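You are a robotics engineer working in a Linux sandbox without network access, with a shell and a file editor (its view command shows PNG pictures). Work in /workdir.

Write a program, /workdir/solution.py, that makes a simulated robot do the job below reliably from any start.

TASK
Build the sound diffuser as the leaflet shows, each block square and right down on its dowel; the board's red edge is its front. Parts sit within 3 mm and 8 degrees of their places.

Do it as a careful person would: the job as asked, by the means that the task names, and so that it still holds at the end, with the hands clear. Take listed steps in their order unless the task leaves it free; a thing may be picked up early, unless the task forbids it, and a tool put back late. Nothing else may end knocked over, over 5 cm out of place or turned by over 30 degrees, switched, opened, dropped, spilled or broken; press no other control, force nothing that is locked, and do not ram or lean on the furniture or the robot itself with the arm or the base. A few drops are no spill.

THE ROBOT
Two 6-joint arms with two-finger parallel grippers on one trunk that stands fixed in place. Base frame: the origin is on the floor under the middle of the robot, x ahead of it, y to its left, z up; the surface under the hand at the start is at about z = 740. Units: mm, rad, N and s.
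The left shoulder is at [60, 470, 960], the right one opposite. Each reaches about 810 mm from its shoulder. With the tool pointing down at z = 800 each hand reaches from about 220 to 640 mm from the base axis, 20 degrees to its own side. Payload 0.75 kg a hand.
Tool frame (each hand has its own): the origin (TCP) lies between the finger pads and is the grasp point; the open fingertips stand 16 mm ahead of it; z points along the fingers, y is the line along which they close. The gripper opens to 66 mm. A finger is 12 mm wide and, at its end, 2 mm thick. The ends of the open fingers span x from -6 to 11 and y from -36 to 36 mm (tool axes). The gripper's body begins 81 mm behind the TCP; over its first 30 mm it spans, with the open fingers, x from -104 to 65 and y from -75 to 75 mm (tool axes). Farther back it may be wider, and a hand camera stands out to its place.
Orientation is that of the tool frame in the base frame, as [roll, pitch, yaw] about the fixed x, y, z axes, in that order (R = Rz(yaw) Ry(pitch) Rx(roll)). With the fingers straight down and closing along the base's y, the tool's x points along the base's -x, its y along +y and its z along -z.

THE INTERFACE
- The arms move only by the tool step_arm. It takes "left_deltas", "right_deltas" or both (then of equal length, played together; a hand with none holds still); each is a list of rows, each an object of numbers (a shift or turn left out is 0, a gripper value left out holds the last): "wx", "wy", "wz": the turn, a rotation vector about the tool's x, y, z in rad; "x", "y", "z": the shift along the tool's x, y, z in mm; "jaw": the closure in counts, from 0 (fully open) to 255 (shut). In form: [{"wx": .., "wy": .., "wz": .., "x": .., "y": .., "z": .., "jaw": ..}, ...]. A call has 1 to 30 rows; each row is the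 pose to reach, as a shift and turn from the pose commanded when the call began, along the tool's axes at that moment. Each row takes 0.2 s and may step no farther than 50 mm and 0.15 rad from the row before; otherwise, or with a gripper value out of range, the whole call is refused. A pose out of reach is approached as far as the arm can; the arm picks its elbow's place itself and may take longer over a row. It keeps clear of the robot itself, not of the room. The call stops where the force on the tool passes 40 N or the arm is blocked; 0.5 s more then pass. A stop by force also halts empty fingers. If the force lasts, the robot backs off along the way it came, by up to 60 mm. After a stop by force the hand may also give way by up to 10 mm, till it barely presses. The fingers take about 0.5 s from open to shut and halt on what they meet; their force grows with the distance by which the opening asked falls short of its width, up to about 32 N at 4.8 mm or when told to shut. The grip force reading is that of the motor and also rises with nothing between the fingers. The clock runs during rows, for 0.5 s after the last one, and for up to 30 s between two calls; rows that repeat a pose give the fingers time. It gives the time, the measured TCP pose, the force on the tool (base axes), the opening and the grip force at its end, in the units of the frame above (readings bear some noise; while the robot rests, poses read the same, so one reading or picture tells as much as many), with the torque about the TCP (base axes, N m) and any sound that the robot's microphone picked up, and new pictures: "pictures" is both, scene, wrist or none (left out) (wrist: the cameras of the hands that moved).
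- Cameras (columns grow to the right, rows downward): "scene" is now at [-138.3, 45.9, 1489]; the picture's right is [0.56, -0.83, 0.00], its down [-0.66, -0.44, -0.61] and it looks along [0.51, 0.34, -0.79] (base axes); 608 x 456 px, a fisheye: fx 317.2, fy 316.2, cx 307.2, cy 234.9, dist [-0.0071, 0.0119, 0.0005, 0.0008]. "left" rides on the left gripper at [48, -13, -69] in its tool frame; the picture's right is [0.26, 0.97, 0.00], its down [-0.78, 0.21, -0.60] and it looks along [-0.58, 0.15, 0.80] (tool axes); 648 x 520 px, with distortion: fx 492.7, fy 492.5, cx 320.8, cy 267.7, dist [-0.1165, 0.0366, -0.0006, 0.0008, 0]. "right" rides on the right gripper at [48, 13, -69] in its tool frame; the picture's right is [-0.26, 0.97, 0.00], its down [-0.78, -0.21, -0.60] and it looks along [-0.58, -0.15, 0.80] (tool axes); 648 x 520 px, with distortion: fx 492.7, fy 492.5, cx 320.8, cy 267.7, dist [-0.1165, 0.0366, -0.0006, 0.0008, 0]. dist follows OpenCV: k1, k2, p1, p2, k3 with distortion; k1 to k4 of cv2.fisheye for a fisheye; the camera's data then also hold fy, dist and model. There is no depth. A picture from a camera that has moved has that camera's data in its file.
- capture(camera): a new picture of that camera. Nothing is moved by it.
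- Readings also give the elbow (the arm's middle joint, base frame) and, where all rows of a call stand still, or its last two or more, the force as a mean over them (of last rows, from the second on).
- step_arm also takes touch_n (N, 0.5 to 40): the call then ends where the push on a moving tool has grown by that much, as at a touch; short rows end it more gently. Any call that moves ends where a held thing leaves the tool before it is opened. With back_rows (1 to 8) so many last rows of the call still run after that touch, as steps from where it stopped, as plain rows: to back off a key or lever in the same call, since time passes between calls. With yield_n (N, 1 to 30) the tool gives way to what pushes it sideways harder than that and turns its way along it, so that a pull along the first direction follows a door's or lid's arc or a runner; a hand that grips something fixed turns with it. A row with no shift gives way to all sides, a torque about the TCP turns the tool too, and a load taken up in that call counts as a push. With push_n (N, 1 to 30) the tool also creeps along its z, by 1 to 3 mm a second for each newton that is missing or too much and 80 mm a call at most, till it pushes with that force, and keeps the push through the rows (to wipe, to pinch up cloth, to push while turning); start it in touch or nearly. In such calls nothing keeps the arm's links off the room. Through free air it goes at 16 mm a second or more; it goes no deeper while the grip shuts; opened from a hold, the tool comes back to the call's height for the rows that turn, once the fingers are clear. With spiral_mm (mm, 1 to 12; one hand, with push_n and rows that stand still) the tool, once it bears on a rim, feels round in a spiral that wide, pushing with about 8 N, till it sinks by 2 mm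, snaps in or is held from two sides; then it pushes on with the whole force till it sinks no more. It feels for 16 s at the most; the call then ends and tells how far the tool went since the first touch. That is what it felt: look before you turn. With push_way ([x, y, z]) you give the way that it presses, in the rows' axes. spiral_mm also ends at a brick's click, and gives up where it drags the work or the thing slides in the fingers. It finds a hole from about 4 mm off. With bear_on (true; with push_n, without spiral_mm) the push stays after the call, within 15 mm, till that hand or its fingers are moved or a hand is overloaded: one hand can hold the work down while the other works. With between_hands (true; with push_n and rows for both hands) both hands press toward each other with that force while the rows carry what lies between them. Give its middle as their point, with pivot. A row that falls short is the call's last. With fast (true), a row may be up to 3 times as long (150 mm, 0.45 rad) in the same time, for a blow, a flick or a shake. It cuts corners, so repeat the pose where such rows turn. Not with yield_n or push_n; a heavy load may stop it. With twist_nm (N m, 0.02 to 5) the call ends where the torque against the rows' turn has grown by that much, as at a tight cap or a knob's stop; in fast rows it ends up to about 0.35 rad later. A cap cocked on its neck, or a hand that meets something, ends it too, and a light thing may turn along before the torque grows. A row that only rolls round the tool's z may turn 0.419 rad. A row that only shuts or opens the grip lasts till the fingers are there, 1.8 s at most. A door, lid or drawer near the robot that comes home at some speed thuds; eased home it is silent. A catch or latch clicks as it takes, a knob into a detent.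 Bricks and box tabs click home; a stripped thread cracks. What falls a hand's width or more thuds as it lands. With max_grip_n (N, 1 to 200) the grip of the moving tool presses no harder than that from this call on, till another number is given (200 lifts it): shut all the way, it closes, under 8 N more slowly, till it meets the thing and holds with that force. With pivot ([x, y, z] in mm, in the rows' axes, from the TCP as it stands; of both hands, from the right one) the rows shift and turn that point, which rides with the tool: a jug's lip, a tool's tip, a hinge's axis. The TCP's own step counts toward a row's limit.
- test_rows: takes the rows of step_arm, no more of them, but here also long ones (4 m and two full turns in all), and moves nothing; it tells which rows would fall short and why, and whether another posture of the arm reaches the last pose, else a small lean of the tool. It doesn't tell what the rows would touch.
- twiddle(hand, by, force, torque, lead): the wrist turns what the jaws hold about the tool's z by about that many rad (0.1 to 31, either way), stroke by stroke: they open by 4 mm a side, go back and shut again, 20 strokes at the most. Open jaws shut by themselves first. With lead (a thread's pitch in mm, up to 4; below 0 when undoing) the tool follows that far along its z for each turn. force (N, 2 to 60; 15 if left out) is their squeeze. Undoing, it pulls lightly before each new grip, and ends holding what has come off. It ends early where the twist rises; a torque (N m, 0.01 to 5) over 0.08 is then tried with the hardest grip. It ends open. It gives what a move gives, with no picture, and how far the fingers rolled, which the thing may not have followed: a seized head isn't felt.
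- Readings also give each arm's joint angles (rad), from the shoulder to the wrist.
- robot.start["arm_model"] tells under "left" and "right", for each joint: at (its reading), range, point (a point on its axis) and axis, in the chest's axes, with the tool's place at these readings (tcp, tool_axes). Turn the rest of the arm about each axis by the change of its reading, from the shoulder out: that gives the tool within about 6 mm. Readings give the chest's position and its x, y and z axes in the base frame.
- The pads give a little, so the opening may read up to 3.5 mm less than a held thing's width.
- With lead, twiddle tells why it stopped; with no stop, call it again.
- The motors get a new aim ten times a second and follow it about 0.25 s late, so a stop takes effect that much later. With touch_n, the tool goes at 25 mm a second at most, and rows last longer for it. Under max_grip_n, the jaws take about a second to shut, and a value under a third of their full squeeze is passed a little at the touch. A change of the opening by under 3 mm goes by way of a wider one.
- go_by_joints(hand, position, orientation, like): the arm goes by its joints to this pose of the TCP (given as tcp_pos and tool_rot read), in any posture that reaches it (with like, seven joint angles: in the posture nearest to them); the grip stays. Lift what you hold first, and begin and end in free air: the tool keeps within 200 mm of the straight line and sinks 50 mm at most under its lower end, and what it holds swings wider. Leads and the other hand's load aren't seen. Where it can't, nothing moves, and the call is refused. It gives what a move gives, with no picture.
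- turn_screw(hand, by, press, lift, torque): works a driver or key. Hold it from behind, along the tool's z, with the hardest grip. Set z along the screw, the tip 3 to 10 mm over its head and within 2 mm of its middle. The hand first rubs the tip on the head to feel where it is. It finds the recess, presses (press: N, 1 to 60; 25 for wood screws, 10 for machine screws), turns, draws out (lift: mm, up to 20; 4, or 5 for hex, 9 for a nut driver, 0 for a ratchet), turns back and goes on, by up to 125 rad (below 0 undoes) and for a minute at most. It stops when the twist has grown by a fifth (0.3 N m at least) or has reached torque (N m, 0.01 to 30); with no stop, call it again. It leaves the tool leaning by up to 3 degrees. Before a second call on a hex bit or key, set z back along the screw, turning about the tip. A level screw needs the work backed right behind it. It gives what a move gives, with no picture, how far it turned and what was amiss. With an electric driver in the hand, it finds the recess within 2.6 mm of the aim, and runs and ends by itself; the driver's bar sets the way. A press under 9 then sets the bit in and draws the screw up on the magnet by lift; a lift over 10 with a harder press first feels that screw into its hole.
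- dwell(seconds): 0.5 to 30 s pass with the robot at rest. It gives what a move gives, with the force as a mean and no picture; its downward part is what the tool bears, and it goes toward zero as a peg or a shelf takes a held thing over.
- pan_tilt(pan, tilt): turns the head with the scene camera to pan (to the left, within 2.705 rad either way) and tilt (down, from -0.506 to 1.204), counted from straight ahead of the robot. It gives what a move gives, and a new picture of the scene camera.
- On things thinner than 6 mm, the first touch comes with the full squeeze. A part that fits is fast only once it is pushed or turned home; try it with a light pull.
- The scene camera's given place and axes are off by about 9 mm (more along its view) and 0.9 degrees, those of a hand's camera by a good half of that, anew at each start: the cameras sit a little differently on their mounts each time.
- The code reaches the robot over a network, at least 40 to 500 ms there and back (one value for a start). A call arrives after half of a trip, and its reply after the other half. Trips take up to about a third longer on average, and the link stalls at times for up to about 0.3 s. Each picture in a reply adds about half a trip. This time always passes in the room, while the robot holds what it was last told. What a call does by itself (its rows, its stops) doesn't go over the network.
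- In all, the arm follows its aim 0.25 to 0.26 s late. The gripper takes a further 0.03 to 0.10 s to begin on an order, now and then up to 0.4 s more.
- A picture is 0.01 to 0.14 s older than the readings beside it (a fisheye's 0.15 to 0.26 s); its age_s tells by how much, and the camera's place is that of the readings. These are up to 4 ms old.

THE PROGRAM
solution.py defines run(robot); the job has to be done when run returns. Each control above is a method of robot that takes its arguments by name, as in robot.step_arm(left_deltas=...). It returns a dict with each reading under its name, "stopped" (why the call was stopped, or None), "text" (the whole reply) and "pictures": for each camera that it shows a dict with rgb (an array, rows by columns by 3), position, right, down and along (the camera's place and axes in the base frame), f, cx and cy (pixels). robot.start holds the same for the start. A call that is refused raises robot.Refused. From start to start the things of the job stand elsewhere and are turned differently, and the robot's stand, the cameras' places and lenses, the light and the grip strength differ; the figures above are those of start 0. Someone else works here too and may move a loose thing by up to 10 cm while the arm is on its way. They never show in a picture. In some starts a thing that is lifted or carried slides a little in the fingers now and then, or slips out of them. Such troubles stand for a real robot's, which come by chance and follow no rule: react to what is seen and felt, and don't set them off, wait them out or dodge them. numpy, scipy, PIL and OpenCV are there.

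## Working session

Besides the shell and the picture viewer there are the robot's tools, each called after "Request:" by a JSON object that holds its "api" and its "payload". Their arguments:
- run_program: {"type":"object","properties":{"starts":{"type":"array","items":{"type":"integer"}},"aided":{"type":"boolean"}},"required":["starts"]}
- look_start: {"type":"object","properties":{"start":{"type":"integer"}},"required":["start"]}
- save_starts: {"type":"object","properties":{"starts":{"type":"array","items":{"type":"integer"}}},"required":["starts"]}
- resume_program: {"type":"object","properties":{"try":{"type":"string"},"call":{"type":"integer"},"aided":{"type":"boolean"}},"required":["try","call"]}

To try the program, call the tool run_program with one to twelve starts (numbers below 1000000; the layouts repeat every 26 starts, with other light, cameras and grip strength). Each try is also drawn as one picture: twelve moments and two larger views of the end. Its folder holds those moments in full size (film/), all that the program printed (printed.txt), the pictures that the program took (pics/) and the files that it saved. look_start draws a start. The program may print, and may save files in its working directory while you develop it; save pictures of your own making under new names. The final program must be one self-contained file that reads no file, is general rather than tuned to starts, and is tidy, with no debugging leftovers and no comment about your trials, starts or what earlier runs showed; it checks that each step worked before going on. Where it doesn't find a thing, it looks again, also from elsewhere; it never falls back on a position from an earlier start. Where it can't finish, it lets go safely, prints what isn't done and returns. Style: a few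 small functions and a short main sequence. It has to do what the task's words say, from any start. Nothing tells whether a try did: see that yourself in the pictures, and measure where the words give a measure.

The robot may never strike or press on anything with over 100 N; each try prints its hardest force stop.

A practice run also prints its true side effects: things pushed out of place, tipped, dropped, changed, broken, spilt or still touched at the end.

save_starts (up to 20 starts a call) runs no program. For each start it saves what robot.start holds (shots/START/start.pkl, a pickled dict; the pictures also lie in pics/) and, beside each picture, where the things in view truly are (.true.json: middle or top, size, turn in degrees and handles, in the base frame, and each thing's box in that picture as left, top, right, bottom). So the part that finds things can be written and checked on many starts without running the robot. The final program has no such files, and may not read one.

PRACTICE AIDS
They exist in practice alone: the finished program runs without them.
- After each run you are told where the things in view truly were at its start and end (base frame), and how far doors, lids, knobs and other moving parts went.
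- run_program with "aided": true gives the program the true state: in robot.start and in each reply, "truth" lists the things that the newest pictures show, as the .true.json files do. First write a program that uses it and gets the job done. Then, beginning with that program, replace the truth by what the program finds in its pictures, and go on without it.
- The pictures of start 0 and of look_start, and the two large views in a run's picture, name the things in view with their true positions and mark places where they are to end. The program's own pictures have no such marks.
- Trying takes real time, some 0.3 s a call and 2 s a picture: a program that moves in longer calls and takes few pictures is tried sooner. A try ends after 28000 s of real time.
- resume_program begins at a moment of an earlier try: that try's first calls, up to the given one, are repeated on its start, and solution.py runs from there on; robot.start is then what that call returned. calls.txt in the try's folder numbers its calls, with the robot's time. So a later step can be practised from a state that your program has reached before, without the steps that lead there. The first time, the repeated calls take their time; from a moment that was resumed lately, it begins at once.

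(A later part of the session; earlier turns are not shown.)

```bash
cd /workdir && cat src/e_plan.py
```

```text
# ---------------------------------------------------------------- planning

GRIP_DEPTH = 15.0
OPENINGS = np.array([46.0, 52.0, 60.0])
LEAST_COST, MOVE_COST, BLOCKER_COST, DETOUR_COST = 2, 3, 8, 25
# A grip: the fingers' slant to the block's axis, and how far below its head they pinch it.
Grip = collections.namedtuple("Grip", "arm slant depth")
Hold = collections.namedtuple("Hold", "cost arm block tool width rise blockers")
Route = collections.namedtuple("Route", "cost holds")
NO_ROUTE = Route(130, [])
by_cost = operator.attrgetter("cost")


@functools.cache
def hand_points(width):
    """Points on the outside of the fingers, the rail, the two cameras and the wrist."""
    parts = [lattice((-33, -11, 11, 33), np.linspace(-75, 75, 9), (-81, -111)),
             lattice((41, 65), (-26, 0, 26), (-62, -88)),
             lattice((-107, -81, -55), (-22, 0, 22), (-98, -140)),
             lattice((-35, 0, 35), (-35, 0, 35), (-140, -170, -200))]
    for back in (0, 3, 7, 11, 15, 20, 25, 30, 37, 45, 55, 65, 80):
        low, high, inner, outer = (np.interp(back, (0, 30, 65), values) for values in (
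            (-1.3, -12, -24), (8.4, 19, 31), (0, 3, 6), (2.7, 15.3, 23)))
        ys = np.outer((1, -1), (width / 2 + inner, width / 2 + outer)).ravel()
        parts.append(lattice(np.linspace(low, high, 5), ys, [15.5 - back]))
    return np.vstack([part.reshape(-1, 3) for part in parts])


def fences(ground):
    """Boxes for the table, the robot's deck, the leaflets behind the ground and the kit to its right."""
    (near, right), far = ground.min(0), ground[:, 0].max()
    return [Box("table", shift(500, 0, TABLE - 400), (2000, 2000, 400)),
            Box("deck", shift(0, 0, TABLE), (380, 1400, 105)),
            Box("leaflet", shift(far + 10, 0, TABLE) @ turn("y", 24 * DEG) @ shift(50), (100, 1000, 350)),
            *(Box("kit", shift(near + back + 300, right - aside - 200, TABLE), (600, 400, height))
              for back, aside, height in ((30, 17, 50), (-100, 28, 68), (110, 38, 108)))]


def rate_hold(arm, block, tool, things, loose):
    """The hold with its cost, opening and the loose blocks in its way; None where there is no room."""
    if not arm.reaches(tool, 4):
        return None
    body = block.surface()
    tops = [thing.top for thing in things if thing.kind in HEIGHT and thing.distance(body).min() < 10]
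    rise = max(max(tops, default=0) - block.bottom, block.top - (tool @ PINCH)[2, 3]) + 12
    if not arm.reaches(shift(z=rise) @ tool, 4):
        return None
    stretched = arm.inverse(shift(z=rise - 8) @ tool)[1] - arm.inverse(shift(z=rise) @ tool)[1] < 0.002
    skew = np.arccos(min(1, abs(tool[:3, 1] @ block.pose[:3, :3]).max()))
    breadth = (SIDE + 10 * np.sin(skew)) / np.cos(skew)
    points = np.array([hand_points(width) for width in OPENINGS])
    room = (distances(carry(tool, points), things) + 0.03 * (points[..., 2] - 15)).min(-1)
    loaded = np.vstack([points[1], carry(inv(tool), body)])
    for raised in (shift(z=rise + up) @ tool for up in (30, 70)):
        if not arm.reaches(raised):
            room = np.minimum(room, distances(carry(arm.leaned(raised), loaded), things).min(-1)[:, None] - 2)
    in_way = (room < 3.5) & np.array([[thing in loose] for thing in things])
    room = np.minimum(np.where(in_way, np.inf, room).min(0), (OPENINGS - breadth) / 2)
    costs = np.where(room > 2.5, 16 / np.maximum(room - 1, 1) + BLOCKER_COST * in_way.sum(0), np.inf)
    best, joints = costs.argmin(), arm.inverse(tool)
    awkward = (joints[3] / 1.2) ** 2 + (0.3 / joints[4]) ** 2 + (joints[5] / 2.2) ** 2 + 2.5 * stretched
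    lopsided = norm(((tool @ PINCH)[:3, 3] - block.middle)[:2]) * block.half[2] / 400
    cost = costs[best] + 6 * (1 + tool[2, 2]) + awkward + lopsided + 20 / arm.lamp_gap(joints)
    blockers = list(itertools.compress(things, in_way[:, best]))
    return Hold(cost, arm, block, tool, OPENINGS[best], rise, blockers) if cost < np.inf else None


def grip_depths(block):
    """A block that stands is held by its head, any other also by its middle or its foot."""
    length = HEIGHT[block.kind]
    return [GRIP_DEPTH] if block.upright or length < SIDE else [GRIP_DEPTH, length / 2, length - GRIP_DEPTH]


def cheapest(holds):
    return min((hold.cost for hold in holds.values()), default=np.inf)


class Planner:
    """Plans a move: a hold that takes a block and one that puts it down. Loose blocks may be moved."""

    def __init__(self, arms, things, loose, ground):
        self.arms, self.things, self.loose, self.ground = arms, things, loose, ground

    def without(self, block):
        return Planner(self.arms, but(self.things, block), self.loose, self.ground)

    def sparing(self, block):
        return Planner(self.arms, self.things, but(self.loose, block), self.ground)

    def around(self, block):
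        """What a hand on this block could touch."""
        things = self.things + fences(np.vstack([self.ground, block.surface()[:, :2]]))
        return [thing for thing in but(things, block) if thing.distance(block.middle) < 210]

    def hold(self, block, grip, things, skews=(0,)):
        """The best hold on the block with this grip, or None."""
        holds = []
        for side, skew in itertools.product(range(0, 360, 90), skews):
            pinch = block.pose @ shift(z=HEIGHT[block.kind] - grip.depth)
            pinch = pinch @ pointing((side + skew) * DEG, grip.slant * DEG)
            if pinch[2, 2] < -0.39 and carry(inv(pinch), block.surface())[:, 2].min() > -58:
                hold = rate_hold(grip.arm, block, pinch @ inv(PINCH), things, self.loose)
                holds += [hold._replace(cost=hold.cost + abs(skew) / 3)] if hold else []
        return min(holds, key=by_cost, default=None)

    def holds(self, block, arms, slants=range(-180, 180, 6), skews=(0,)):
        """The holds on the block by their grips, the cheapest first."""
        things = self.around(block)
        grips = itertools.starmap(Grip, itertools.product(arms, slants, grip_depths(block)))
        holds = {grip: hold for grip in grips if (hold := self.hold(block, grip, things, skews))}
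        return dict(sorted(holds.items(), key=lambda item: item[1].cost))

    def first_holds(self, block):
        """The holds on a block where it is; askew ones too, if it is hard to reach."""
        holds = self.holds(block, self.arms)
        return holds if cheapest(holds) < 7 else self.holds(block, self.arms, skews=range(-24, 25, 8))

    def last_holds(self, seat):
        """The left hand's holds on a block in the seat; the steeper, the better."""
        holds = self.holds(seat, self.arms[:1], range(0, 55, 6))
        return {grip: hold._replace(cost=hold.cost + (grip.slant / 20) ** 2) for grip, hold in holds.items()}

    def link(self, holds, place, limit):
        """The cheapest pair of one of the holds and a like hold on the place, if under the limit."""
        best, things = Route(limit, []), self.around(place)
        for grip, hold in holds.items():
            other = hold.cost + LEAST_COST < best.cost and self.hold(place, grip, things)
            if other and hold.cost + other.cost < best.cost:
                best = Route(hold.cost + other.cost, [hold, other])
        return best

    def stops(self, block):
        """Ways to put a block down on the table, with their costs and the loose blocks in their way."""
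        grid = plane(TABLE + 10, 12)
        grid = grid[inset(self.ground, grid) > 22]
        fixed = [thing for thing in self.things if thing not in self.loose] + fences(self.ground)[1:]
        grid = grid[distances(grid, fixed).min(0) > 36]
        room = distances(grid, self.things + fixed).min(0)
        costs = 8 - room.clip(0, 75) / 15 - inset(self.ground, grid).clip(0, 60) / 20
        spots, stops = [], []
        for cost, spot in sorted(zip(costs, grid), key=operator.itemgetter(0)):
            if all(norm(spot - other) > 35 for _, other in spots):
                spots.append((cost, spot))
        for (cost, spot), lying in itertools.product(spots, (False, True)):
            outward = heading(spot - self.arms[0].shoulder)
            for yaw in range(0, 360, 45) if lying else (0, -30, 30):
                stop = resting(block.kind, *spot[:2], outward + yaw * DEG, lying)
                if block.pose[2, 2] < -0.99 and not lying:
                    stop.reverse()
                body = stop.surface()
                if distances(body, fixed).min() > 10 and inset(self.ground, body).min() > -5:
                    blockers = list(itertools.compress(self.things, distances(body, self.things).min(1) < 12))
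                    extra = BLOCKER_COST * len(blockers) + DETOUR_COST * (not stop.upright)
                    stops.append((cost + extra, stop, blockers))
        return sorted(stops, key=operator.itemgetter(0))

    def anywhere(self, cost):
        """Stand-ins for the holds with which a block would go on from a stop, the left hand's preferred."""
        return {Grip(arm, slant, GRIP_DEPTH): Hold(cost + extra + (slant / 30) ** 2, *[None] * 5, [])
                for arm, extra in zip(self.arms, (0, 8))
                for slant in (0, 12, 24, 36, -36, 48, -48, 132, -132)}

    def route(self, block, ends, best, reserved=()):
        """The cheapest route by a stop on the table, clear of the reserved holds, if it beats the best."""
        if best.cost < cheapest(ends) + MOVE_COST + 3 * LEAST_COST:
            return best
        starts, others = self.first_holds(block), self.without(block)
        taken = [np.vstack([carry(hold.tool, hand_points(hold.width)), hold.block.surface()])
                 for hold in reserved if hold.block]
        for cost, stop, blockers in others.stops(block):
            left = best.cost - cost - MOVE_COST
            if left < cheapest(starts) + cheapest(ends) + 2 * LEAST_COST:
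                break
            if any(stop.distance(points).min() < 14 for points in taken):
                continue
            first = others.link(starts, stop, left - cheapest(ends) - LEAST_COST)
            if first.holds and (second := others.link(ends, stop, left - first.cost)).holds:
                first.holds[1].blockers.extend(blockers)
                best = Route(cost + MOVE_COST + first.cost + second.cost, first.holds + second.holds[::-1])
        return best

    def toward(self, seat):
        """The next move toward filling the seat, or None."""
        blocks, best = [block for block in self.loose if block.kind == seat.kind], NO_ROUTE
        ends = {block: self.without(block).last_holds(seat) for block in blocks}
        for block in blocks:
            if (direct := self.link(ends[block], block, best.cost)).holds:
                best = Route(direct.cost, direct.holds[::-1])
        for block in blocks:
            best = self.route(block, ends[block], best)
            best = self.route(block, self.anywhere(cheapest(ends[block]) + DETOUR_COST), best)
        return self.begin(best.holds, [], lambda planner: planner.toward(seat))

    def aside(self, block, reserved):
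        """The next move toward setting the block down somewhere handy, clear of the reserved holds."""
        holds = self.route(block, self.anywhere(0), NO_ROUTE, reserved).holds[:2]
        return self.begin(holds, reserved, lambda planner: planner.aside(block, reserved))

    def unload(self, arm):
        """The best hold that puts the arm's load, as it sits, down on the table close by; or None."""
        held = Box(arm.load.kind, arm.pose @ arm.load.pose)
        below = resting(held.kind, *held.middle[:2], heading(held.pose[:, 0]), False)
        stops = [stop for _, stop, blockers in self.stops(held) if not blockers]
        if inset(self.ground, below.middle) > 10 and distances(below.surface(), self.things).min() > 3:
            stops.append(below)
        flat = [stop.pose @ turn("z", side * DEG) for stop in stops for side in range(0, 360, 90)]
        as_held = [shift(*(stop.middle - held.middle)[:2], TABLE + 4 - held.bottom) @ held.pose
                   for stop in stops]
        holds = []
        for extra, poses in ((0, flat), (100, as_held)):
            for place in (Box(held.kind, pose) for pose in poses):
                if hold := rate_hold(arm, place, arm.carrying(place), self.around(place), []):
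                    way = norm(gap(held.pose, place.pose) / np.repeat([15, 0.2], 3))
                    holds.append(hold._replace(cost=hold.cost + extra + way - 10 * place.upright))
        return min(holds, key=by_cost, default=None)

    def begin(self, holds, reserved, replan):
        """A route's first move, or the move that clears its way."""
        for blocker in [blocker for hold in holds for blocker in hold.blockers][:1]:
            clearing = self.sparing(holds[0].block).aside(blocker, reserved + holds)
            return clearing or replan(self.sparing(blocker))
        return holds[:2]

    def rescue(self, seats):
        """The next move toward fetching a block that would be shut in once the seats are filled."""
        fixed = [thing for thing in self.things if thing not in self.loose]
        for block in self.loose:
            now, later = (Planner(self.arms, things, [], self.ground) for things in (fixed, fixed + seats))
            cost = cheapest(later.first_holds(block))
            move = cost > 10 and cost > cheapest(now.first_holds(block)) + 3 and self.aside(block, [])
            if move:
                return move
        return None

    def moves(self, seats):
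        """Moves that go on with the leaflet's present step, the most urgent first."""
        kind = min((seat.kind for seat in seats), key=HEIGHT.get)
        seats = [seat for seat in seats if seat.kind == kind]
        seats.sort(key=lambda seat: -norm(seat.middle - self.arms[0].shoulder))
        for block in sorted(self.loose, key=lambda block: -block.bottom):
            if block.bottom > TABLE + 5 or abs(block.pose[2, :3]).max() < 0.99:
                yield self.aside(block, [])
        if len(seats) == sum(row.count(kind) for row in LEAFLET):
            yield self.rescue(seats)
        yield from map(self.toward, seats)
```

```bash
cd /workdir && cat src/f_job.py src/z_main.py
```

```text
# ---------------------------------------------------------------- keeping track

HEAD_POSES = ((0.3, 0.75), (0.1, 0.9), (0.55, 0.6))
SURVEY = {"left": ((330, 330), (310, 190), (380, 90), (540, 40), (660, 150), (640, 260), (640, 370),
                   (500, 330)),
          "right": ((340, -90), (370, 30), (510, -10), (640, 0), (630, -110), (490, -100))}
LAMP_VIEWPOINT = shift(230, 20, 1120) @ pointing(76 * DEG, 78 * DEG)


class Job:
    """The two arms, and what is known of the things on the table."""

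    def __init__(self, robot):
        self.robot, self.arms = robot, [Arm(robot, "left"), Arm(robot, "right")]
        self.board, self.ground, self.wary = None, None, False
        self.loose, self.seats, self.seated = [], [], []

    @property
    def parts(self):
        return [self.board] + self.loose + self.seated

    @property
    def dowels(self):
        return [Dowel(seat) for seat in self.seats]

    def planner(self):
        return Planner(self.arms, self.parts + self.dowels, self.loose, self.ground)

    def travel(self, arm, pose):
        """Takes the hand and its load to the pose, over everything; the other arm makes way first."""
        for other in self.arms:
            if other is not arm and other.goal is not other.rest and pose is not arm.rest:
                self.travel(other, other.rest)
        top = max([TABLE + 100] + [block.top for block in self.loose + self.seated])
        arm.travel(pose, top + 15 + (norm(arm.load.surface(), axis=1).max() if arm.load else 40))

    def look(self, arm, pose):
        self.travel(arm, pose)
        if arm.read("width") < WIDE_OPEN - 2:
            arm.open(WIDE_OPEN)
        return arm.look()

    def view(self, arm, point, ranges=(170, 220), rolls=(0, -35, 35)):
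        """A list with a picture of the point from above; empty if the arm cannot take one."""
        poses = viewpoints(arm, point, rolls, ranges, (0, 45, 90))
        return [self.look(arm, pose) for pose in itertools.islice(poses, 1)]

    def view_end(self, block):
        """A list with the best picture that can be had of an end face of a lying block."""
        choices = [(arm, pose) for arm in self.arms
                   for pose in viewpoints(arm, block.middle, (0, -70, 70), (200, 250), range(-180, 180, 30))]
        choices.sort(key=lambda choice: -abs(unit(choice[1][:3, 3] - block.middle) @ block.pose[:3, 2]))
        return [self.look(*choice) for choice in choices[:1]]

    def survey(self, arm, attempt):
        """Pictures of the arm's side of the table; each attempt takes them from elsewhere."""
        aside = 40 * min(attempt, 1) * np.array([np.cos(2.4 * attempt), np.sin(2.4 * attempt)])
        return [view for spot, roll in itertools.product(SURVEY[arm.name], (-35, 35))
                for view in self.view(arm, np.r_[spot + aside, TABLE + 40], (260, 210, 165, 340), [roll])]

    def move_board(self, motion):
        for box in [self.board] + self.seated + self.seats:
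            box.pose = motion @ box.pose

    def track_board(self, views, spread, spans):
        """Moves the board, its blocks and its seats to where the views have them, unless they refute it."""
        boxes = [copy.copy(box) for box in [self.board] + self.seated] + self.dowels
        matches = fit(views, boxes, boxes + self.loose, spread, spans)
        note("  board", round(share(matches), 2), gap(self.board.pose, boxes[0].pose)[[0, 1, 2, 5]] / [1, 1, 1, DEG], len(matches))
        keep("board", (views, self.parts, self.seats))
        if refuted(matches):
            return False
        self.move_board(boxes[0].pose @ inv(self.board.pose))
        return True

    def sits(self, views, block):
        """Whether the views leave no doubt that the seated block is square and down on its dowel."""
        seen = copy.copy(block)
        matches = fit(views, [seen], but(self.parts, block), ON_DOWEL, (3, 1.5))
        askew = abs(gap(self.board.pose, seen.pose)[5])
        note("  seated", round(share(matches), 2), round(askew / DEG, 1), gap(block.pose, seen.pose)[:3], len(matches), block.kind)
        off = norm((seen.middle - block.middle) / [2.5, 2.5, 7])
        return not refuted(matches) and off < 1 and askew < 6 * DEG

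    def check_ground(self, view):
        """Checks that nothing of a block's colour covers ground that should be bare."""
        grid = plane(TABLE, 3)
        near = (inset(self.ground, grid) > 0) & (norm(grid - view.eye, axis=2) < 420)
        bare = near & view.shows(grid, self.parts, 4)
        covered = view.at(sum(view.colours[kind] for kind in HEIGHT) - view.colours["shadow"], grid) > 0
        if self.wary and ndimage.binary_erosion(bare & covered, np.ones((7, 7))).any():
            raise Trouble("a block has been moved")


def scan_room(job):
    """Finds the lamp, if there is one, with the head's camera. Gives the board's rough pose."""
    found, left = None, job.arms[0]
    for pan, tilt in HEAD_POSES:
        scene = Picture(job.robot.pan_tilt(pan=pan, tilt=tilt)["pictures"]["scene"])
        keep("scene", scene)
        found = found or find_board(scene)
        if left.lamp is None:
            left.lamp = find_lamp(scene, 24)
        if found and left.lamp is not None:
            break
    found = found or next(filter(None, map(find_board, job.survey(left, 0))), None)
    if not found:
        raise Trouble("the board is not to be seen")
    return found[0]


def get_bearings(job, attempt):
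    """Finds the board and the lamp, calibrates both arms and finds the blocks."""
    rough, views, (left, right) = scan_room(job), [], job.arms
    lamp_view = job.look(right, LAMP_VIEWPOINT)
    for arm in (right, left):
        poses = viewpoints(arm, rough[:3, 3] + 25 * UP, rolls=range(-120, 121, 30), ranges=(170, 220, 280),
                           swings=range(-60, 61, 30))
        views += [job.look(arm, pose) for pose in varied(arm, list(poses), 9)] + job.survey(arm, attempt)
        arm.grey = table_grey([view for view in views if view.arm is arm])
    job.board = calibrate(job.arms, views, rough)
    lamp_view.locate()
    keep("lamp", (lamp_view, left.lamp))
    keep("survey", (job.arms, views, job.board))
    lamp = find_lamp(lamp_view, 4)
    if lamp is not None and (left.lamp is None or norm(lamp[0] - left.lamp[0]) < 60):
        left.lamp, left.lamp_doubt = lamp, 0.0
    job.seats = [Box(kind, job.board.pose @ shift(*place)) for kind, place in CELLS]
    job.loose = find_blocks(views, job.parts, kinds(job.seats))
    job.ground, job.wary = np.vstack([part.surface() for part in job.parts])[:, :2], True
    note("found", len(job.loose))


def take_stock(job, attempt):
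    """Looks over the whole table again, and finds the board and every block anew."""
    job.arms[0].lamp_margin = LAMP_MARGINS[0]
    views = [view for arm in job.arms[::-1] for view in job.survey(arm, attempt)]
    close = [view for roll in (-70, 0, 70)
             for view in job.view(job.arms[0], job.board.middle, (280, 230), [roll])]
    keep("stock", (views + close, job.parts, job.seats, job.ground))
    job.loose, views = [], views + close
    if not job.track_board(views, ON_TABLE, (8, 4, 2, 1)):
        job.move_board(seek_board(best_views(views, job.board, [], 4), job.board, job.seated + job.dowels))
        if not job.track_board(views, ON_TABLE, (8, 4, 2, 1)):
            raise Trouble("the board is not to be seen")
    for block in [block for block in job.seated if not job.sits(close, block)]:
        job.seated.remove(block)
        job.seats.append(block)
    job.loose = find_blocks(views, job.parts, kinds(job.seats))
    for kind in (kinds(job.seats) - kinds(job.loose)).elements():
        job.loose += filter(None, [find_tumbled(views, kind, job.parts, job.ground)])
    for block in list(job.loose):
        if abs(block.pose[2, 2]) < 0.5:
            views += job.view_end(block)
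        if is_reversed(views, block, job.parts):
            block.reverse()
        for seat in job.seats:
            if seat.kind == block.kind and block.upright and seat.distance(block.surface()).max() < 1.8:
                job.loose.remove(block)
                job.seats.remove(seat)
                job.seated.append(seat)
    note("STOCK", len(job.loose), len(job.seated), [(b.kind, b.middle.round(), b.pose[:3, 2]) for b in job.loose if not b.upright or b.bottom > 745])


# ---------------------------------------------------------------- handling

PRESS = 5.0


def locate(job, hold):
    """Checks from above that the hold's block, or free place, is as it was last seen."""
    for view in job.view(hold.arm, hold.block.middle):
        keep("pre", (view, hold.block, job.parts, job.ground))
        if hold.block in job.loose:
            before = hold.block.middle
            matches = fit([view], [hold.block], job.parts, ON_TABLE)
            note("  pre", round(share(matches), 2), hold.block.middle - before)
            if refuted(matches) or norm(hold.block.middle - before) > 5:
                raise Trouble(f"the {hold.block.kind} block is not where it was")
            if hold.block.upright and is_reversed([view], hold.block, job.parts):
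                raise Trouble(f"the {hold.block.kind} block stands on its head")
        job.check_ground(view)


def take(job, hold, reach, grip):
    """Grips the block with the tool at reach in the block's frame, and lifts it."""
    arm, block, tip = hold.arm, hold.block, PINCH[:3, 3]
    arm.open(hold.width)
    job.travel(arm, shift(z=hold.rise + 6) @ block.pose @ reach)
    view, seen = arm.look(), copy.copy(block)
    matches = fit([view], [seen], but(job.parts, block), CLOSE_BY, (9, 5, 3, 2))
    keep("hover", (view, seen, job.parts))
    note("  hover", round(share(matches), 2), gap(block.pose, seen.pose)[[0, 1, 2, 5]] / [1, 1, 1, DEG], len(matches))
    if refuted(matches):
        raise Trouble(f"the {block.kind} block is not where it was")
    job.check_ground(view)
    tool = seen.pose @ reach
    arm.settle(shift(z=hold.rise) @ tool, tip, 1.2)
    arm.follow(line(arm.goal, tool))
    note("  down", arm.miss(tool, tip))
    if 1.5 < arm.miss(tool, tip)[2] < 8:
        arm.follow([shift(z=-arm.miss(tool, tip)[2]) @ tool])
    if norm(arm.miss(tool, tip) + 1.5 * UP) > 6.5:
        raise Trouble("the fingers met something")
    job.loose.remove(block)
    arm.load = Box(block.kind, grip)
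    arm.open(0)
    if not SIDE - 4 < arm.read("width") < SIDE + 9:
        arm.open(hold.width)
        arm.load = None
        raise Trouble(f"the fingers missed the {block.kind} block")
    arm.follow(line(tool, shift(z=hold.rise) @ tool))
    check_load(job, arm)
    if np.min(arm.load.half - abs(carry(inv(arm.load.frame), [tip, tip / 2])), axis=1).max() < 5:
        raise Trouble(f"the {block.kind} block hangs by its edge")


def check_load(job, arm):
    """Looks how the block sits in the fingers, in which it may have slid or swung. Gives the picture."""
    view, tool = arm.look(), arm.pose
    if view.width < SIDE - 6:
        raise Trouble(f"the {arm.load.kind} block slipped out")
    view.clear, fits = view.frame, [(0.35, tool @ arm.load.pose)]
    swings = (0, -12, 12, -28, 28, -45, 45, -65, 65, -85, 85)
    for aside, swing, slide in itertools.product((0, -14, 14), swings, (0, -6, -12, 6)):
        swung = tool @ PINCH @ turn("y", swing * DEG) @ shift(aside) @ inv(PINCH)
        block = Box(arm.load.kind, shift(z=slide) @ swung @ arm.load.pose)
        matches = fit([view], [block], job.parts, IN_HAND, (6, 3, 1.5, 1), tool[:3, :3])
        doubt = 0.1 * bool(aside) + 0.15 * bool(swing) + 0.05 * bool(slide)
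        fits.append((share(matches) - doubt, block.pose))
        if fits[-1][0] > 0.78:
            break
    best, pose = max(fits, key=operator.itemgetter(0))
    keep("load", (view, Box(arm.load.kind, pose), job.parts))
    note("  load", round(best, 2), view.width, (gap(arm.load.pose, inv(tool) @ pose) / np.repeat([1, DEG], 3))[::2], len(fits))
    arm.load.pose = inv(tool) @ pose
    view.locate()
    return view


def lower(job, arm, place, rise, slack):
    """Sinks the load to its place, swaying where it catches, and presses. Tells whether it is down."""
    aside, sways = np.zeros(2), [3.0, 2.5, 2.0, 1.2]

    def miss():
        return (arm.pose @ arm.load.pose - place.pose)[:3, 3]

    for height in [*np.arange(14, rise - 2, 7)[::-1], 5, 0]:
        arm.follow([shift(*aside, height) @ arm.carrying(place)], 0 if height else PRESS)
        note("  lower", round(height), miss() - [0, 0, height], arm.read("ft_force"))
        aside = np.clip(aside - 0.4 * miss()[:2] * (height > 5), -2, 2)
        limit = height + 4 if height else slack
        while miss()[2] > limit or not height:
            check_load(job, arm)
            if miss()[2] <= limit:
                break
            if not sways or norm(gap(arm.goal, arm.carrying(place))[3:]) > 4 * DEG:
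                return False
            circle = np.r_[0, sways.pop() * np.exp(1j * np.arange(0, 451, 45) * DEG), 0]
            arm.follow([shift(at.real, at.imag, miss()[2] - 1) @ arm.carrying(place) for at in circle], PRESS)
            note("  sway", miss(), arm.read("ft_force"))
    return True


def put(job, hold):
    """Sets the load down in the hold's place, on the table or on its dowel, and lets go."""
    arm, place, on_board = hold.arm, hold.block, hold.block in job.seats
    job.travel(arm, shift(z=hold.rise + 6) @ arm.carrying(place))
    for _ in range(3):
        view = check_load(job, arm)
        if on_board and not job.track_board([view], BARELY, (5, 3, 1.5, 1)):
            raise Trouble("the board is not where it was")
        job.check_ground(view)
        over = shift(z=hold.rise - 6) @ arm.carrying(place)
        hand = carry(arm.carrying(place), hand_points(OPENINGS[0]))
        cramped = distances(hand, job.planner().around(place)).min() < 0.5
        if cramped or arm.leaned(over) is not over or norm(gap(arm.goal, over)[3:]) > 15 * DEG:
            raise Trouble(f"the {place.kind} block has shifted too far in the fingers")
        arm.settle(over, arm.load.pose[:3, 3], 0.6 if on_board else 2.5)
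        if lower(job, arm, place, hold.rise - 6, 1.8 if on_board else 5):
            break
        arm.follow(line(arm.goal, shift(z=12) @ over))
    else:
        job.loose += [] if on_board else [place]
        raise Trouble(f"something is in the way of the {place.kind} block")
    arm.open(min(hold.width, arm.read("width") + 13))
    arm.load = None
    (job.seated if on_board else job.loose).append(place)
    job.seats = but(job.seats, place)
    arm.follow(line(arm.goal, over))


def check_seats(job, blocks, rolls=((0, -35, 35),)):
    """Looks from above whether the blocks sit right."""
    point = (job.board.middle + np.mean([block.middle for block in blocks], axis=0)) / 2
    views = [view for roll in rolls for view in job.view(job.arms[0], point, (250, 200), roll)]
    if not (views and job.track_board(views, ON_TABLE, (8, 4, 2, 1.5))):
        raise Trouble("the board is not where it was")
    for block in blocks:
        if not job.sits(views, block):
            raise Trouble(f"the {block.kind} block does not sit right")


def put_down(job):
    """Puts what the hands still hold on the table."""
    for arm in job.arms:
        if arm.read("width") < SIDE - 6:
            arm.load = None
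        if arm.load:
            hold = job.planner().unload(arm)
            note("MOVE", arm.load.kind, arm.name, "unload", hold and [(hold.block.middle.round(), round(np.arccos(min(1, -hold.tool[2, 2])) / DEG), round(hold.cost, 1).item(), 0)])
            if not hold:
                raise Trouble("there is no room to put a block down")
            put(job, hold)


def park(job):
    """Takes both hands to their rest, clear of the table."""
    for arm in job.arms:
        if arm.goal is not None:
            job.travel(arm, arm.rest)
        arm.restart(arm.rest)


# ---------------------------------------------------------------- the job

PATIENCE = 10


def next_move(job):
    """A hold that takes a block and one that puts it down, as far from the lamp as can be."""
    for margin in LAMP_MARGINS:
        job.arms[0].lamp_margin = margin
        if move := next(filter(None, job.planner().moves(job.seats)), None):
            note("MARGIN", margin) if margin < 25 else 0
            return move
    raise Trouble("no block for the next dowel can be reached")


def build(job):
    """Moves block after block, till all are seated."""
    for count in itertools.takewhile(lambda _: job.seats, itertools.count()):
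        keep("state", (job.arms, job.board, job.loose, job.seats, job.seated, job.ground))
        if count > 3 * len(CELLS):
            raise Trouble("moving the blocks about leads nowhere")
        source, target = next_move(job)
        note("MOVE", source.block.kind, source.arm.name, [(h.block.middle.round(), round(np.arccos(min(1, -h.tool[2, 2])) / DEG), round(h.cost, 1).item(), h.width.item()) for h in (source, target)], target.block in job.seats)
        reach = inv(source.block.pose) @ source.tool
        if target.block not in job.seats:
            locate(job, target)
        locate(job, source)
        take(job, source, reach, inv(target.tool) @ target.block.pose)
        put(job, target)
        job.wary = True
        if target.block in job.seated:
            check_seats(job, [target.block])
    check_seats(job, job.seated, rolls=((-70, -35), (70, 35)))


def give_up(job):
    """Puts down what is held, takes the hands away and tells what is left to do."""
    for step in (put_down, park):
        with contextlib.suppress(Trouble, job.robot.Refused):
            step(job)
    left = [seat.kind for seat in job.seats] if job.board else [kind for kind, _ in CELLS]
    print("Not done. Blocks still to be set:", ", ".join(left) or "none, but the last check failed")


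def run(robot):
    job, setbacks = Job(robot), []
    while setbacks.count(len(job.seated)) < PATIENCE:
        try:
            put_down(job)
            park(job)
            (take_stock if job.board else get_bearings)(job, len(setbacks))
            build(job)
            park(job)
            return
        except (Trouble, robot.Refused) as trouble:
            note("TROUBLE", trouble)
            print(f"Taking stock again: {trouble}.")
            setbacks.append(len(job.seated))
            job.wary = False
    give_up(job)
```

```bash
cd /workdir && cat src/a_geo.py src/b_arm.py
```

```text
"""Builds the sound diffuser: fifteen blocks, the shortest first, each onto its dowel.

Both arms first calibrate themselves on the board's dowels. The left hand sets all blocks; one
that it cannot take where it stands is first moved to a better spot. Poses are 4 x 4 matrices.
"""
import collections
import contextlib
import copy
import functools
import itertools
import operator

import cv2
import numpy as np
from numpy.linalg import inv, norm
from scipy import ndimage
from scipy.optimize import least_squares
from scipy.spatial.distance import cdist
from scipy.spatial.transform import Rotation

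DEG = np.pi / 180
UP = np.array([0.0, 0.0, 1.0])
TABLE = 740.0

# The leaflet: its steps in order, and its view from above with the red edge below the last row.
HEIGHT = {"cream": 25.0, "orange": 50.0, "teal": 75.0, "brown": 100.0}
LEAFLET = (("brown", "orange", "teal", "cream"),
           ("cream", "teal", "brown", "orange"),
           ("teal", "brown", "cream", "teal"),
           (None, "cream", "orange", "brown"))
SIDE, ROUNDING, PITCH = 38.0, 1.0, 40.0
BOARD_SIZE, DOWEL_LENGTH, DOWEL_RADIUS = (180.0, 180.0, 18.0), 12.0, 4.0
CELLS = [(kind, np.array([(j - 1.5) * PITCH, (1.5 - i) * PITCH, BOARD_SIZE[2]]))
         for i, row in enumerate(LEAFLET) for j, kind in enumerate(row) if kind]
DOWEL_HEADS = np.array([place + [0, 0, DOWEL_LENGTH - 0.6] for _, place in CELLS])


class Trouble(Exception):
    """A step did not go as planned."""


# ---------------------------------------------------------------- geometry

def shift(x=0.0, y=0.0, z=0.0):
    pose = np.eye(4)
    pose[:3, 3] = x, y, z
    return pose


def turn(axis, angle):
    i, j = {"x": (1, 2), "y": (2, 0), "z": (0, 1)}[axis]
    pose = np.eye(4)
    pose[i, i] = pose[j, j] = np.cos(angle)
    pose[j, i] = np.sin(angle)
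    pose[i, j] = -pose[j, i]
    return pose


def carry(pose, points):
    return np.asarray(points, float) @ pose[:3, :3].T + pose[:3, 3]


def nudge(pose, step):
    """The pose shifted by step[:3] and turned about its own origin by the vector step[3:6]."""
    moved = shift(*step[:3]) @ pose
    moved[:3, :3] = Rotation.from_rotvec(step[3:6]).as_matrix() @ pose[:3, :3]
    return moved


def gap(start, end):
    """The step that nudges start to end."""
    return np.r_[end[:3, 3] - start[:3, 3],
                 Rotation.from_matrix(end[:3, :3] @ start[:3, :3].T).as_rotvec()]


def unit(vectors):
    return vectors / np.maximum(norm(vectors, axis=-1, keepdims=True), 1e-9)


def heading(vector):
    return np.arctan2(vector[1], vector[0])


def lattice(xs, ys, zs):
    return np.stack(np.meshgrid(xs, ys, zs, indexing="ij"), -1).astype(float)


class Box:
    """A block, the board or an obstacle. Its origin is the middle of its foot."""

    def __init__(self, kind, pose, size=None):
        self.kind, self.pose = kind, pose
        self.half = np.array(size or (SIDE, SIDE, HEIGHT[kind])) / 2

    @property
    def frame(self):
        return self.pose @ shift(z=self.half[2])

    @property
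    def middle(self):
        return self.pose[:3, 3] + self.half[2] * self.pose[:3, 2]

    @property
    def top(self):
        return self.middle[2] + abs(self.pose[2, :3]) @ self.half

    @property
    def bottom(self):
        return 2 * self.middle[2] - self.top

    @property
    def upright(self):
        return self.pose[2, 2] > 0.99

    def reverse(self):
        self.pose = self.frame @ turn("x", np.pi) @ shift(z=-self.half[2])

    def distance(self, points):
        beyond = np.maximum(abs((points - self.middle) @ self.pose[:3, :3]) - self.half, 0)
        return np.sqrt(beyond ** 2 @ np.ones(3))

    def surface(self):
        return carry(self.frame, lattice(*[(-1, 0, 1)] * 3).reshape(-1, 3) * self.half)

    def outline(self, eye):
        """Points on the outline as seen from the eye, with its direction and outward normal."""
        eye = (eye - self.middle) @ self.pose[:3, :3]
        found, spacing = [], min(norm(eye) / 60, 4)
        for axis, signs in itertools.product(np.eye(3), itertools.product((1, -1), repeat=2)):
            corner = np.insert(signs, axis.argmax(), 0)
            if np.sum(corner * eye > self.half) == 1:
                core, end = corner * (self.half - ROUNDING), self.half @ axis - 2 - spacing / 2
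                across = np.cross(axis, unit(core - eye))
                normal = unit(across) * np.sign(across @ corner)
                found += [(core + ROUNDING * normal + along * axis, axis, normal)
                          for along in np.linspace(-end, end, int(2 * end * norm(across) / spacing) + 2)]
        points, ways, normals = np.swapaxes(np.reshape(found, (-1, 3, 3)) @ self.pose[:3, :3].T, 0, 1)
        return points + self.middle, ways, normals

    def hides(self, eye, points, margin=0.0):
        start = (eye - self.middle) @ self.pose[:3, :3]
        ray = (points - eye) @ self.pose[:3, :3] + 1e-9
        a, b = (-self.half - margin - start) / ray, (self.half + margin - start) / ray
        enter, leave = np.minimum(a, b).max(-1), np.maximum(a, b).min(-1)
        return (enter < leave) & (enter < 1) & (leave > 0)


class Dowel(Box):
    """The bare dowel of a seat. It has the colour of the cream blocks."""

    def __init__(self, seat):
        super().__init__("cream", seat.pose, (2 * DOWEL_RADIUS, 2 * DOWEL_RADIUS, DOWEL_LENGTH))

    def outline(self, eye):
        angles = heading(self.middle - eye) + np.r_[-90, -90, 90, 90, -80:81:20] * DEG
        outward = np.c_[np.cos(angles), np.sin(angles), 0 * angles]
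        heights = np.r_[4, 8, 4, 8, [DOWEL_LENGTH - ROUNDING] * 9]
        cores = self.pose[:3, 3] + (DOWEL_RADIUS - ROUNDING) * outward + np.outer(heights, UP)
        ways = np.vstack([[UP] * 4, np.cross(outward[4:], UP)])
        normals = unit(np.cross(ways, cores - eye))
        normals *= np.sign((normals * outward).sum(1, keepdims=True))
        return cores + ROUNDING * normals, ways, normals


def but(things, one):
    return [thing for thing in things if thing is not one]


def distances(points, things):
    return np.array([thing.distance(points) for thing in things])


def inset(ground, points):
    """How far the points lie inside the ground's bounding box, however the table may be turned."""
    angles = np.add.outer((-6, 0, 6), range(0, 360, 90)).ravel() * DEG
    ways = np.array([np.cos(angles), np.sin(angles)])
    return ((ground @ ways).max(0) - points[..., :2] @ ways).min(-1)


# ---------------------------------------------------------------- arms

UPPER_ARM, FOREARM, HAND, REACH = (60.0, 0.0, 300.0), 300.0, 200.0, 601.5
JOINT_RANGE = np.array([[-0.05, -1.7, 0.3, -2.8, 0.15, -2.8], [2.0, 1.205, 3.0, 2.8, 2.12, 2.8]])
# How far the joints trail their command: for each N m of weight, and by friction.
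DROOP = np.array([0, 3.5, 1.0, 10.0, 4.0, 0]) / 1000
FRICTION = np.array([2.5, 18.5, 5.5, 2, 3.5, 2.5]) / 1000
RUN_UP = np.array([6, 20, 17, 14, 19, 10]) / 1000
PINCH = shift(3.5, 0, 14)
WIDE_OPEN = 66.0
# A finger's outline for shut jaws: outer edge, tip, inner edge.
FINGER_EDGES = np.array([[(14.63, 15.0, -15), (8.31, 2.39, 15.45)],
                         [(7.5, -0.31, 15.45), (-0.4, -0.31, 15.45)],
                         [(-1.32, -0.31, 15.45), (-18.25, 4.25, -33.3)]])
# Balls that fill the upper arm, the two halves of the forearm and the hand's body, by link.
BALL = 21.0
BALLS = {1: lattice([-8, 30], [-39, -13, 13, 39], [260, 285, 310]),
         2: lattice([0], [-28, 0, 28], np.arange(0, 200, 25)),
         3: lattice([0], [-20, 0, 20], np.arange(-100, 1, 25)),
         6: np.array([(-88, 0, -120), (0, 58, -95), (0, -58, -95), (48, 0, -80), (-45, 0, -180)])}
# How far the arm keeps from the lamp: as a rule, and where there is no other way.
LAMP_MARGINS = (25.0, 20.0, 15.0)
# Spread of an arm's errors: camera mount, joint zeros, sag under load, footing.
ERROR_SPREAD = np.r_[[6] * 3, [0.5 * DEG] * 3, [2 * DEG] * 6, [0.3 * DEG] * 4, 3, 3, 3, [0.5 * DEG] * 3]


def pointing(yaw, tilt):
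    """Fingers down, then tilted outward along the heading yaw."""
    return turn("z", yaw) @ turn("y", np.pi - tilt)


def finger_edges(width):
    return np.array([(FINGER_EDGES + [0, width / 2, 0]) * [1, side, 1] for side in (1, -1)])


class Chain:
    """The kinematics of one arm, with what is known of its errors."""

    def __init__(self, name):
        self.name, self.sign = name, {"left": -1, "right": 1}[name]
        self.shoulder = np.array([60.0, -470.0 * self.sign, 960.0])
        self.grey, self.lamp, self.lamp_doubt, self.lamp_margin = None, None, 20.0, LAMP_MARGINS[0]
        along = unit(np.array([-0.5765, -0.1527 * self.sign, 0.8027]))
        right = unit(np.cross(along, [0, 0, 1]))
        self.bracket = shift(47.8, 12.66 * self.sign, -69.2)
        self.bracket[:3, :3] = np.c_[right, np.cross(along, right), along]
        self.adopt(np.zeros(len(ERROR_SPREAD)))

    def adopt(self, errors):
        self.errors, self.mount = errors, nudge(self.bracket, errors)
        self.footing = nudge(shift(*self.shoulder), errors[16:]) @ shift(*-self.shoulder)

    def links(self, joints):
        """The frames of the six joints and of the tool."""
        offsets = (self.shoulder, (), UPPER_ARM, (0, 0, FOREARM), (), ())
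        frames = [np.eye(4)]
        for offset, axis, angle in zip(offsets, "zyyzyz", joints):
            angle *= self.sign if axis == "z" else 1
            frames.append(frames[-1] @ shift(*offset) @ turn(axis, angle))
        return frames[1:] + [frames[-1] @ shift(z=HAND)]

    def forward(self, joints):
        return self.links(joints)[-1]

    def jacobian(self, links, point):
        axes = np.array([link[:3, 2] * self.sign if axis == "z" else link[:3, 1]
                         for link, axis in zip(links, "zyyzyz")])
        return np.c_[np.cross(axes, point - np.array(links)[:6, :3, 3]), axes].T

    def wrist(self, pose):
        return carry(inv(self.footing) @ pose, (0, 0, -HAND)) - self.shoulder

    def inverse(self, pose):
        wrist, upper = self.wrist(pose), norm(UPPER_ARM)
        crook = np.arctan2(UPPER_ARM[0], UPPER_ARM[2])
        span = min(norm(wrist), REACH + 1)
        bend = np.arccos((span ** 2 - upper ** 2 - FOREARM ** 2) / (2 * upper * FOREARM))
        lift = (np.arctan2(norm(wrist[:2]), wrist[2])
                - np.arctan2(FOREARM * np.sin(bend), upper + FOREARM * np.cos(bend)))
        rest = (turn("z", heading(wrist)) @ turn("y", lift + bend)).T @ inv(self.footing) @ pose
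        return np.array([self.sign * heading(wrist), lift - crook, bend + crook,
                         self.sign * heading(rest[:2, 2]), np.arccos(np.clip(rest[2, 2], -1, 1)),
                         self.sign * np.arctan2(rest[2, 1], -rest[2, 0])])

    def lamp_gap(self, joints):
        """How far the arm stays from the lamp at the least."""
        if self.lamp is None or joints[0] > 1.1:
            return np.inf
        links = self.links(joints)
        middles = np.vstack([carry(links[k], balls.reshape(-1, 3)) for k, balls in BALLS.items()])
        return cdist(middles, self.lamp).min() - BALL - self.lamp_doubt

    def reaches(self, pose, spare=0.0):
        if norm(self.wrist(pose)) > REACH - spare:
            return False
        joints, (low, high) = self.inverse(pose), JOINT_RANGE + self.errors[6:12]
        return np.all((joints > low) & (joints < high)) and self.lamp_gap(joints) > self.lamp_margin

    def leaned(self, pose):
        """The pose, leaned as far as it takes to reach it and to keep the arm off the lamp."""
        for _ in range(60):
            way = pose[:3, 3] - self.shoulder
            if norm(self.wrist(pose)) <= REACH:
                if self.lamp_gap(self.inverse(pose)) > self.lamp_margin - 6:
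                    break
                way = np.array([-way[1], way[0], 0])
            pose = nudge(pose, np.r_[0, 0, 0, unit(np.cross(pose[:3, 2], way)) * DEG])
        return pose

    def cleared(self, joints, spare, height=0.0):
        """The joints, kept in range, with the tool above the height and the arm swung away from the lamp."""
        joints = np.clip(joints, *JOINT_RANGE + self.errors[6:12] + [[-0.03], [0.03]])
        while self.forward(joints)[2, 3] < height and joints[1] > JOINT_RANGE[0, 1]:
            joints[1] -= 0.005
        while self.lamp_gap(joints) < self.lamp_margin + spare:
            joints[0] += 0.01
        return joints

    def weight(self, joints):
        """The torque of the arm's own weight on each joint."""
        links = self.links(joints)
        masses = ((1, 0.8, carry(links[1], (42, 0, 210))), (2, 0.75, carry(links[2], (0, 0, 180))),
                  (4, 0.75, carry(links[5], (-8, 0, 85))))
        return sum(-0.0098 * mass * self.jacobian(links, middle)[2] * (np.arange(6) <= last)
                   for last, mass, middle in masses)

    def misreading(self, joints):
        """How far the joints truly stand from their readings."""
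        return self.errors[6:12] + np.r_[0, self.errors[12:16], 0] * self.weight(joints)

    def corrected(self, read_pose, joints):
        """Where the tool truly is at these readings."""
        true = self.forward(joints + self.misreading(joints))
        return self.footing @ true @ inv(self.forward(joints)) @ read_pose

    def posture(self, pose):
        """The joints that bring the tool to this pose, or as near to it as is safe."""
        return self.cleared(self.inverse(self.leaned(pose)), -8)


class Arm(Chain):
    """One arm with its gripper and its camera."""

    def __init__(self, robot, name):
        super().__init__(name)
        self.robot, self.reply = robot, robot.start
        self.rest = shift(220, -280 * self.sign, 1000) @ pointing(-0.2 * self.sign, 0)
        self.order = self.goal = self.joints = self.load = None
        self.way, self.trim = np.zeros(6), np.zeros(6)

    def read(self, what):
        return np.array(self.reply[f"{self.name}_{what}"], float)

    def readings(self):
        pose = shift(*self.read("tcp_pos"))
        pose[:3, :3] = Rotation.from_euler("xyz", self.read("tool_rot")).as_matrix()
        return pose, np.delete(self.read("joint angles"), 2)

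    @property
    def pose(self):
        return self.corrected(*self.readings())

    def restart(self, pose):
        """Goes to a pose in free air by an absolute command, on which later rows build."""
        joints = self.posture(pose)
        order = joints - self.misreading(joints) - DROOP * self.weight(joints)
        target = self.forward(order)
        self.heed(self.robot.go_by_joints(
            hand=self.name, position=target[:3, 3].tolist(), like=np.insert(order, 2, 0).tolist(),
            orientation=Rotation.from_matrix(target[:3, :3]).as_euler("xyz").tolist()))
        self.order, self.goal, self.joints, self.trim = order, pose, joints, np.zeros(6)

    def heed(self, reply):
        """Takes in the reply to a move. After a stop, the command is where the arm stands."""
        self.reply = reply
        if reply["stopped"] or "out of reach" in reply["text"]:
            self.order = self.joints = self.readings()[1]
            self.goal, self.way = self.pose, -self.way
            if "blocked" in reply["text"] and self.lamp_gap(self.inverse(self.pose)) < LAMP_MARGINS[0]:
                self.lamp_doubt += 8
            raise Trouble(f"the {self.name} arm: {reply['stopped'] or 'out of reach'}")

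    def strides(self, start, end):
        """Joint commands from start to end, each within one row of the last."""
        for count in itertools.count(1):
            orders = np.linspace(start, end, count + 1)
            frames = [self.forward(order) for order in orders]
            steps = np.array([gap(a, b) for a, b in zip(frames, frames[1:])])
            if np.all(norm(steps.reshape(-1, 2, 3), axis=2) < [30, 0.14]):
                return list(orders[1:])

    def send(self, orders, **extra):
        """Plays joint commands as rows."""
        orders = [order for pair in zip([self.order] + orders, orders) for order in self.strides(*pair)]
        for first in range(0, len(orders), 30):
            part, back = orders[first:first + 30], inv(self.forward(self.order))
            rows = [dict(zip(("x", "y", "z", "wx", "wy", "wz"),
                             gap(np.eye(4), back @ self.forward(order)).tolist()), **extra)
                    for order in part]
            self.heed(self.robot.step_arm(**{f"{self.name}_deltas": rows}))
            self.order = part[-1]

    def drive(self, postures, press=0.0):
        """Moves through the postures, making up for weight and friction, and presses down with so many N."""
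        orders, links = [], self.links(postures[-1])
        pressing = -press * self.jacobian(links, (links[-1] @ PINCH)[:3, 3])[2] / 1000
        for joints in postures + postures[-1:]:
            self.way, self.joints = np.clip(self.way + (joints - self.joints) / 0.002, -1, 1), joints
            lead = FRICTION * self.way + DROOP * (pressing - self.weight(joints)) + self.trim
            orders.append(joints - self.misreading(joints) + lead)
        self.send(orders)

    def follow(self, poses, press=0.0):
        self.goal = poses[-1]
        self.drive([self.posture(pose) for pose in poses], press)

    def travel(self, pose, height):
        """Rises to the height, crosses over and comes down to the pose; goes straight if it is over it."""
        if norm(gap(self.goal, pose) / [12, 12, np.inf, 0.2, 0.2, 0.2]) < 1:
            self.follow(line(self.goal, pose))
        else:
            up, down = ([self.posture(each) for each in line(end, shift(z=max(0, height - end[2, 3])) @ end)]
                        for end in (self.goal, pose))
            across = [self.cleared(each, 6, height) for each in np.linspace(up[-1], down[-1], 12)[1:-1]]
            self.drive(up[1:] + across + down[::-1])
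        self.goal, self.trim = pose, np.zeros(6)

    def carrying(self, place):
        """The tool's pose that has the load in this place."""
        return place.pose @ inv(self.load.pose)

    def miss(self, pose, tip):
        """How far the point tip of the tool is from where the pose would have it."""
        return carry(self.pose, tip) - carry(pose, tip)

    def settle(self, pose, tip, tolerance):
        """Comes up to the pose as if to sink on from it, again and again, till the tip is in place."""
        self.goal, joints = pose, self.posture(pose)
        run_up = RUN_UP * np.where(self.posture(shift(z=-8) @ pose) - joints < -0.001, -1, 1)
        run_up[1] = RUN_UP[1]
        for attempt in range(16):
            self.drive([joints - part * run_up for part in (1, 1, 0.5, 0)])
            miss = self.miss(pose, tip)
            note("  settle", miss, gap(pose, self.pose)[3:] / DEG)
            if norm(miss / [1, 1, 3]) < tolerance * (1 + attempt / 8 + (attempt / 10) ** 3):
                return
            excess = self.inverse(self.pose) - self.inverse(pose)
            self.trim -= np.clip(excess, -0.02, 0.02) / (1 + attempt / 2)
        raise Trouble(f"the {self.name} hand does not come to its place")

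    def open(self, width):
        self.send([self.order] * 4, jaw=int(np.interp(width, (0, 38, 50, 66), (255, 110, 60, 0))))

    def look(self):
        self.reply = self.robot.dwell(seconds=0.5)
        picture = self.robot.capture(camera=self.name)["pictures"][self.name]
        return View(self, picture)


def line(start, end):
    step = gap(start, end)
    return [nudge(start, step * part) for part in np.linspace(0, 1, int(norm(step[:3]) / 25) + 2)]
```

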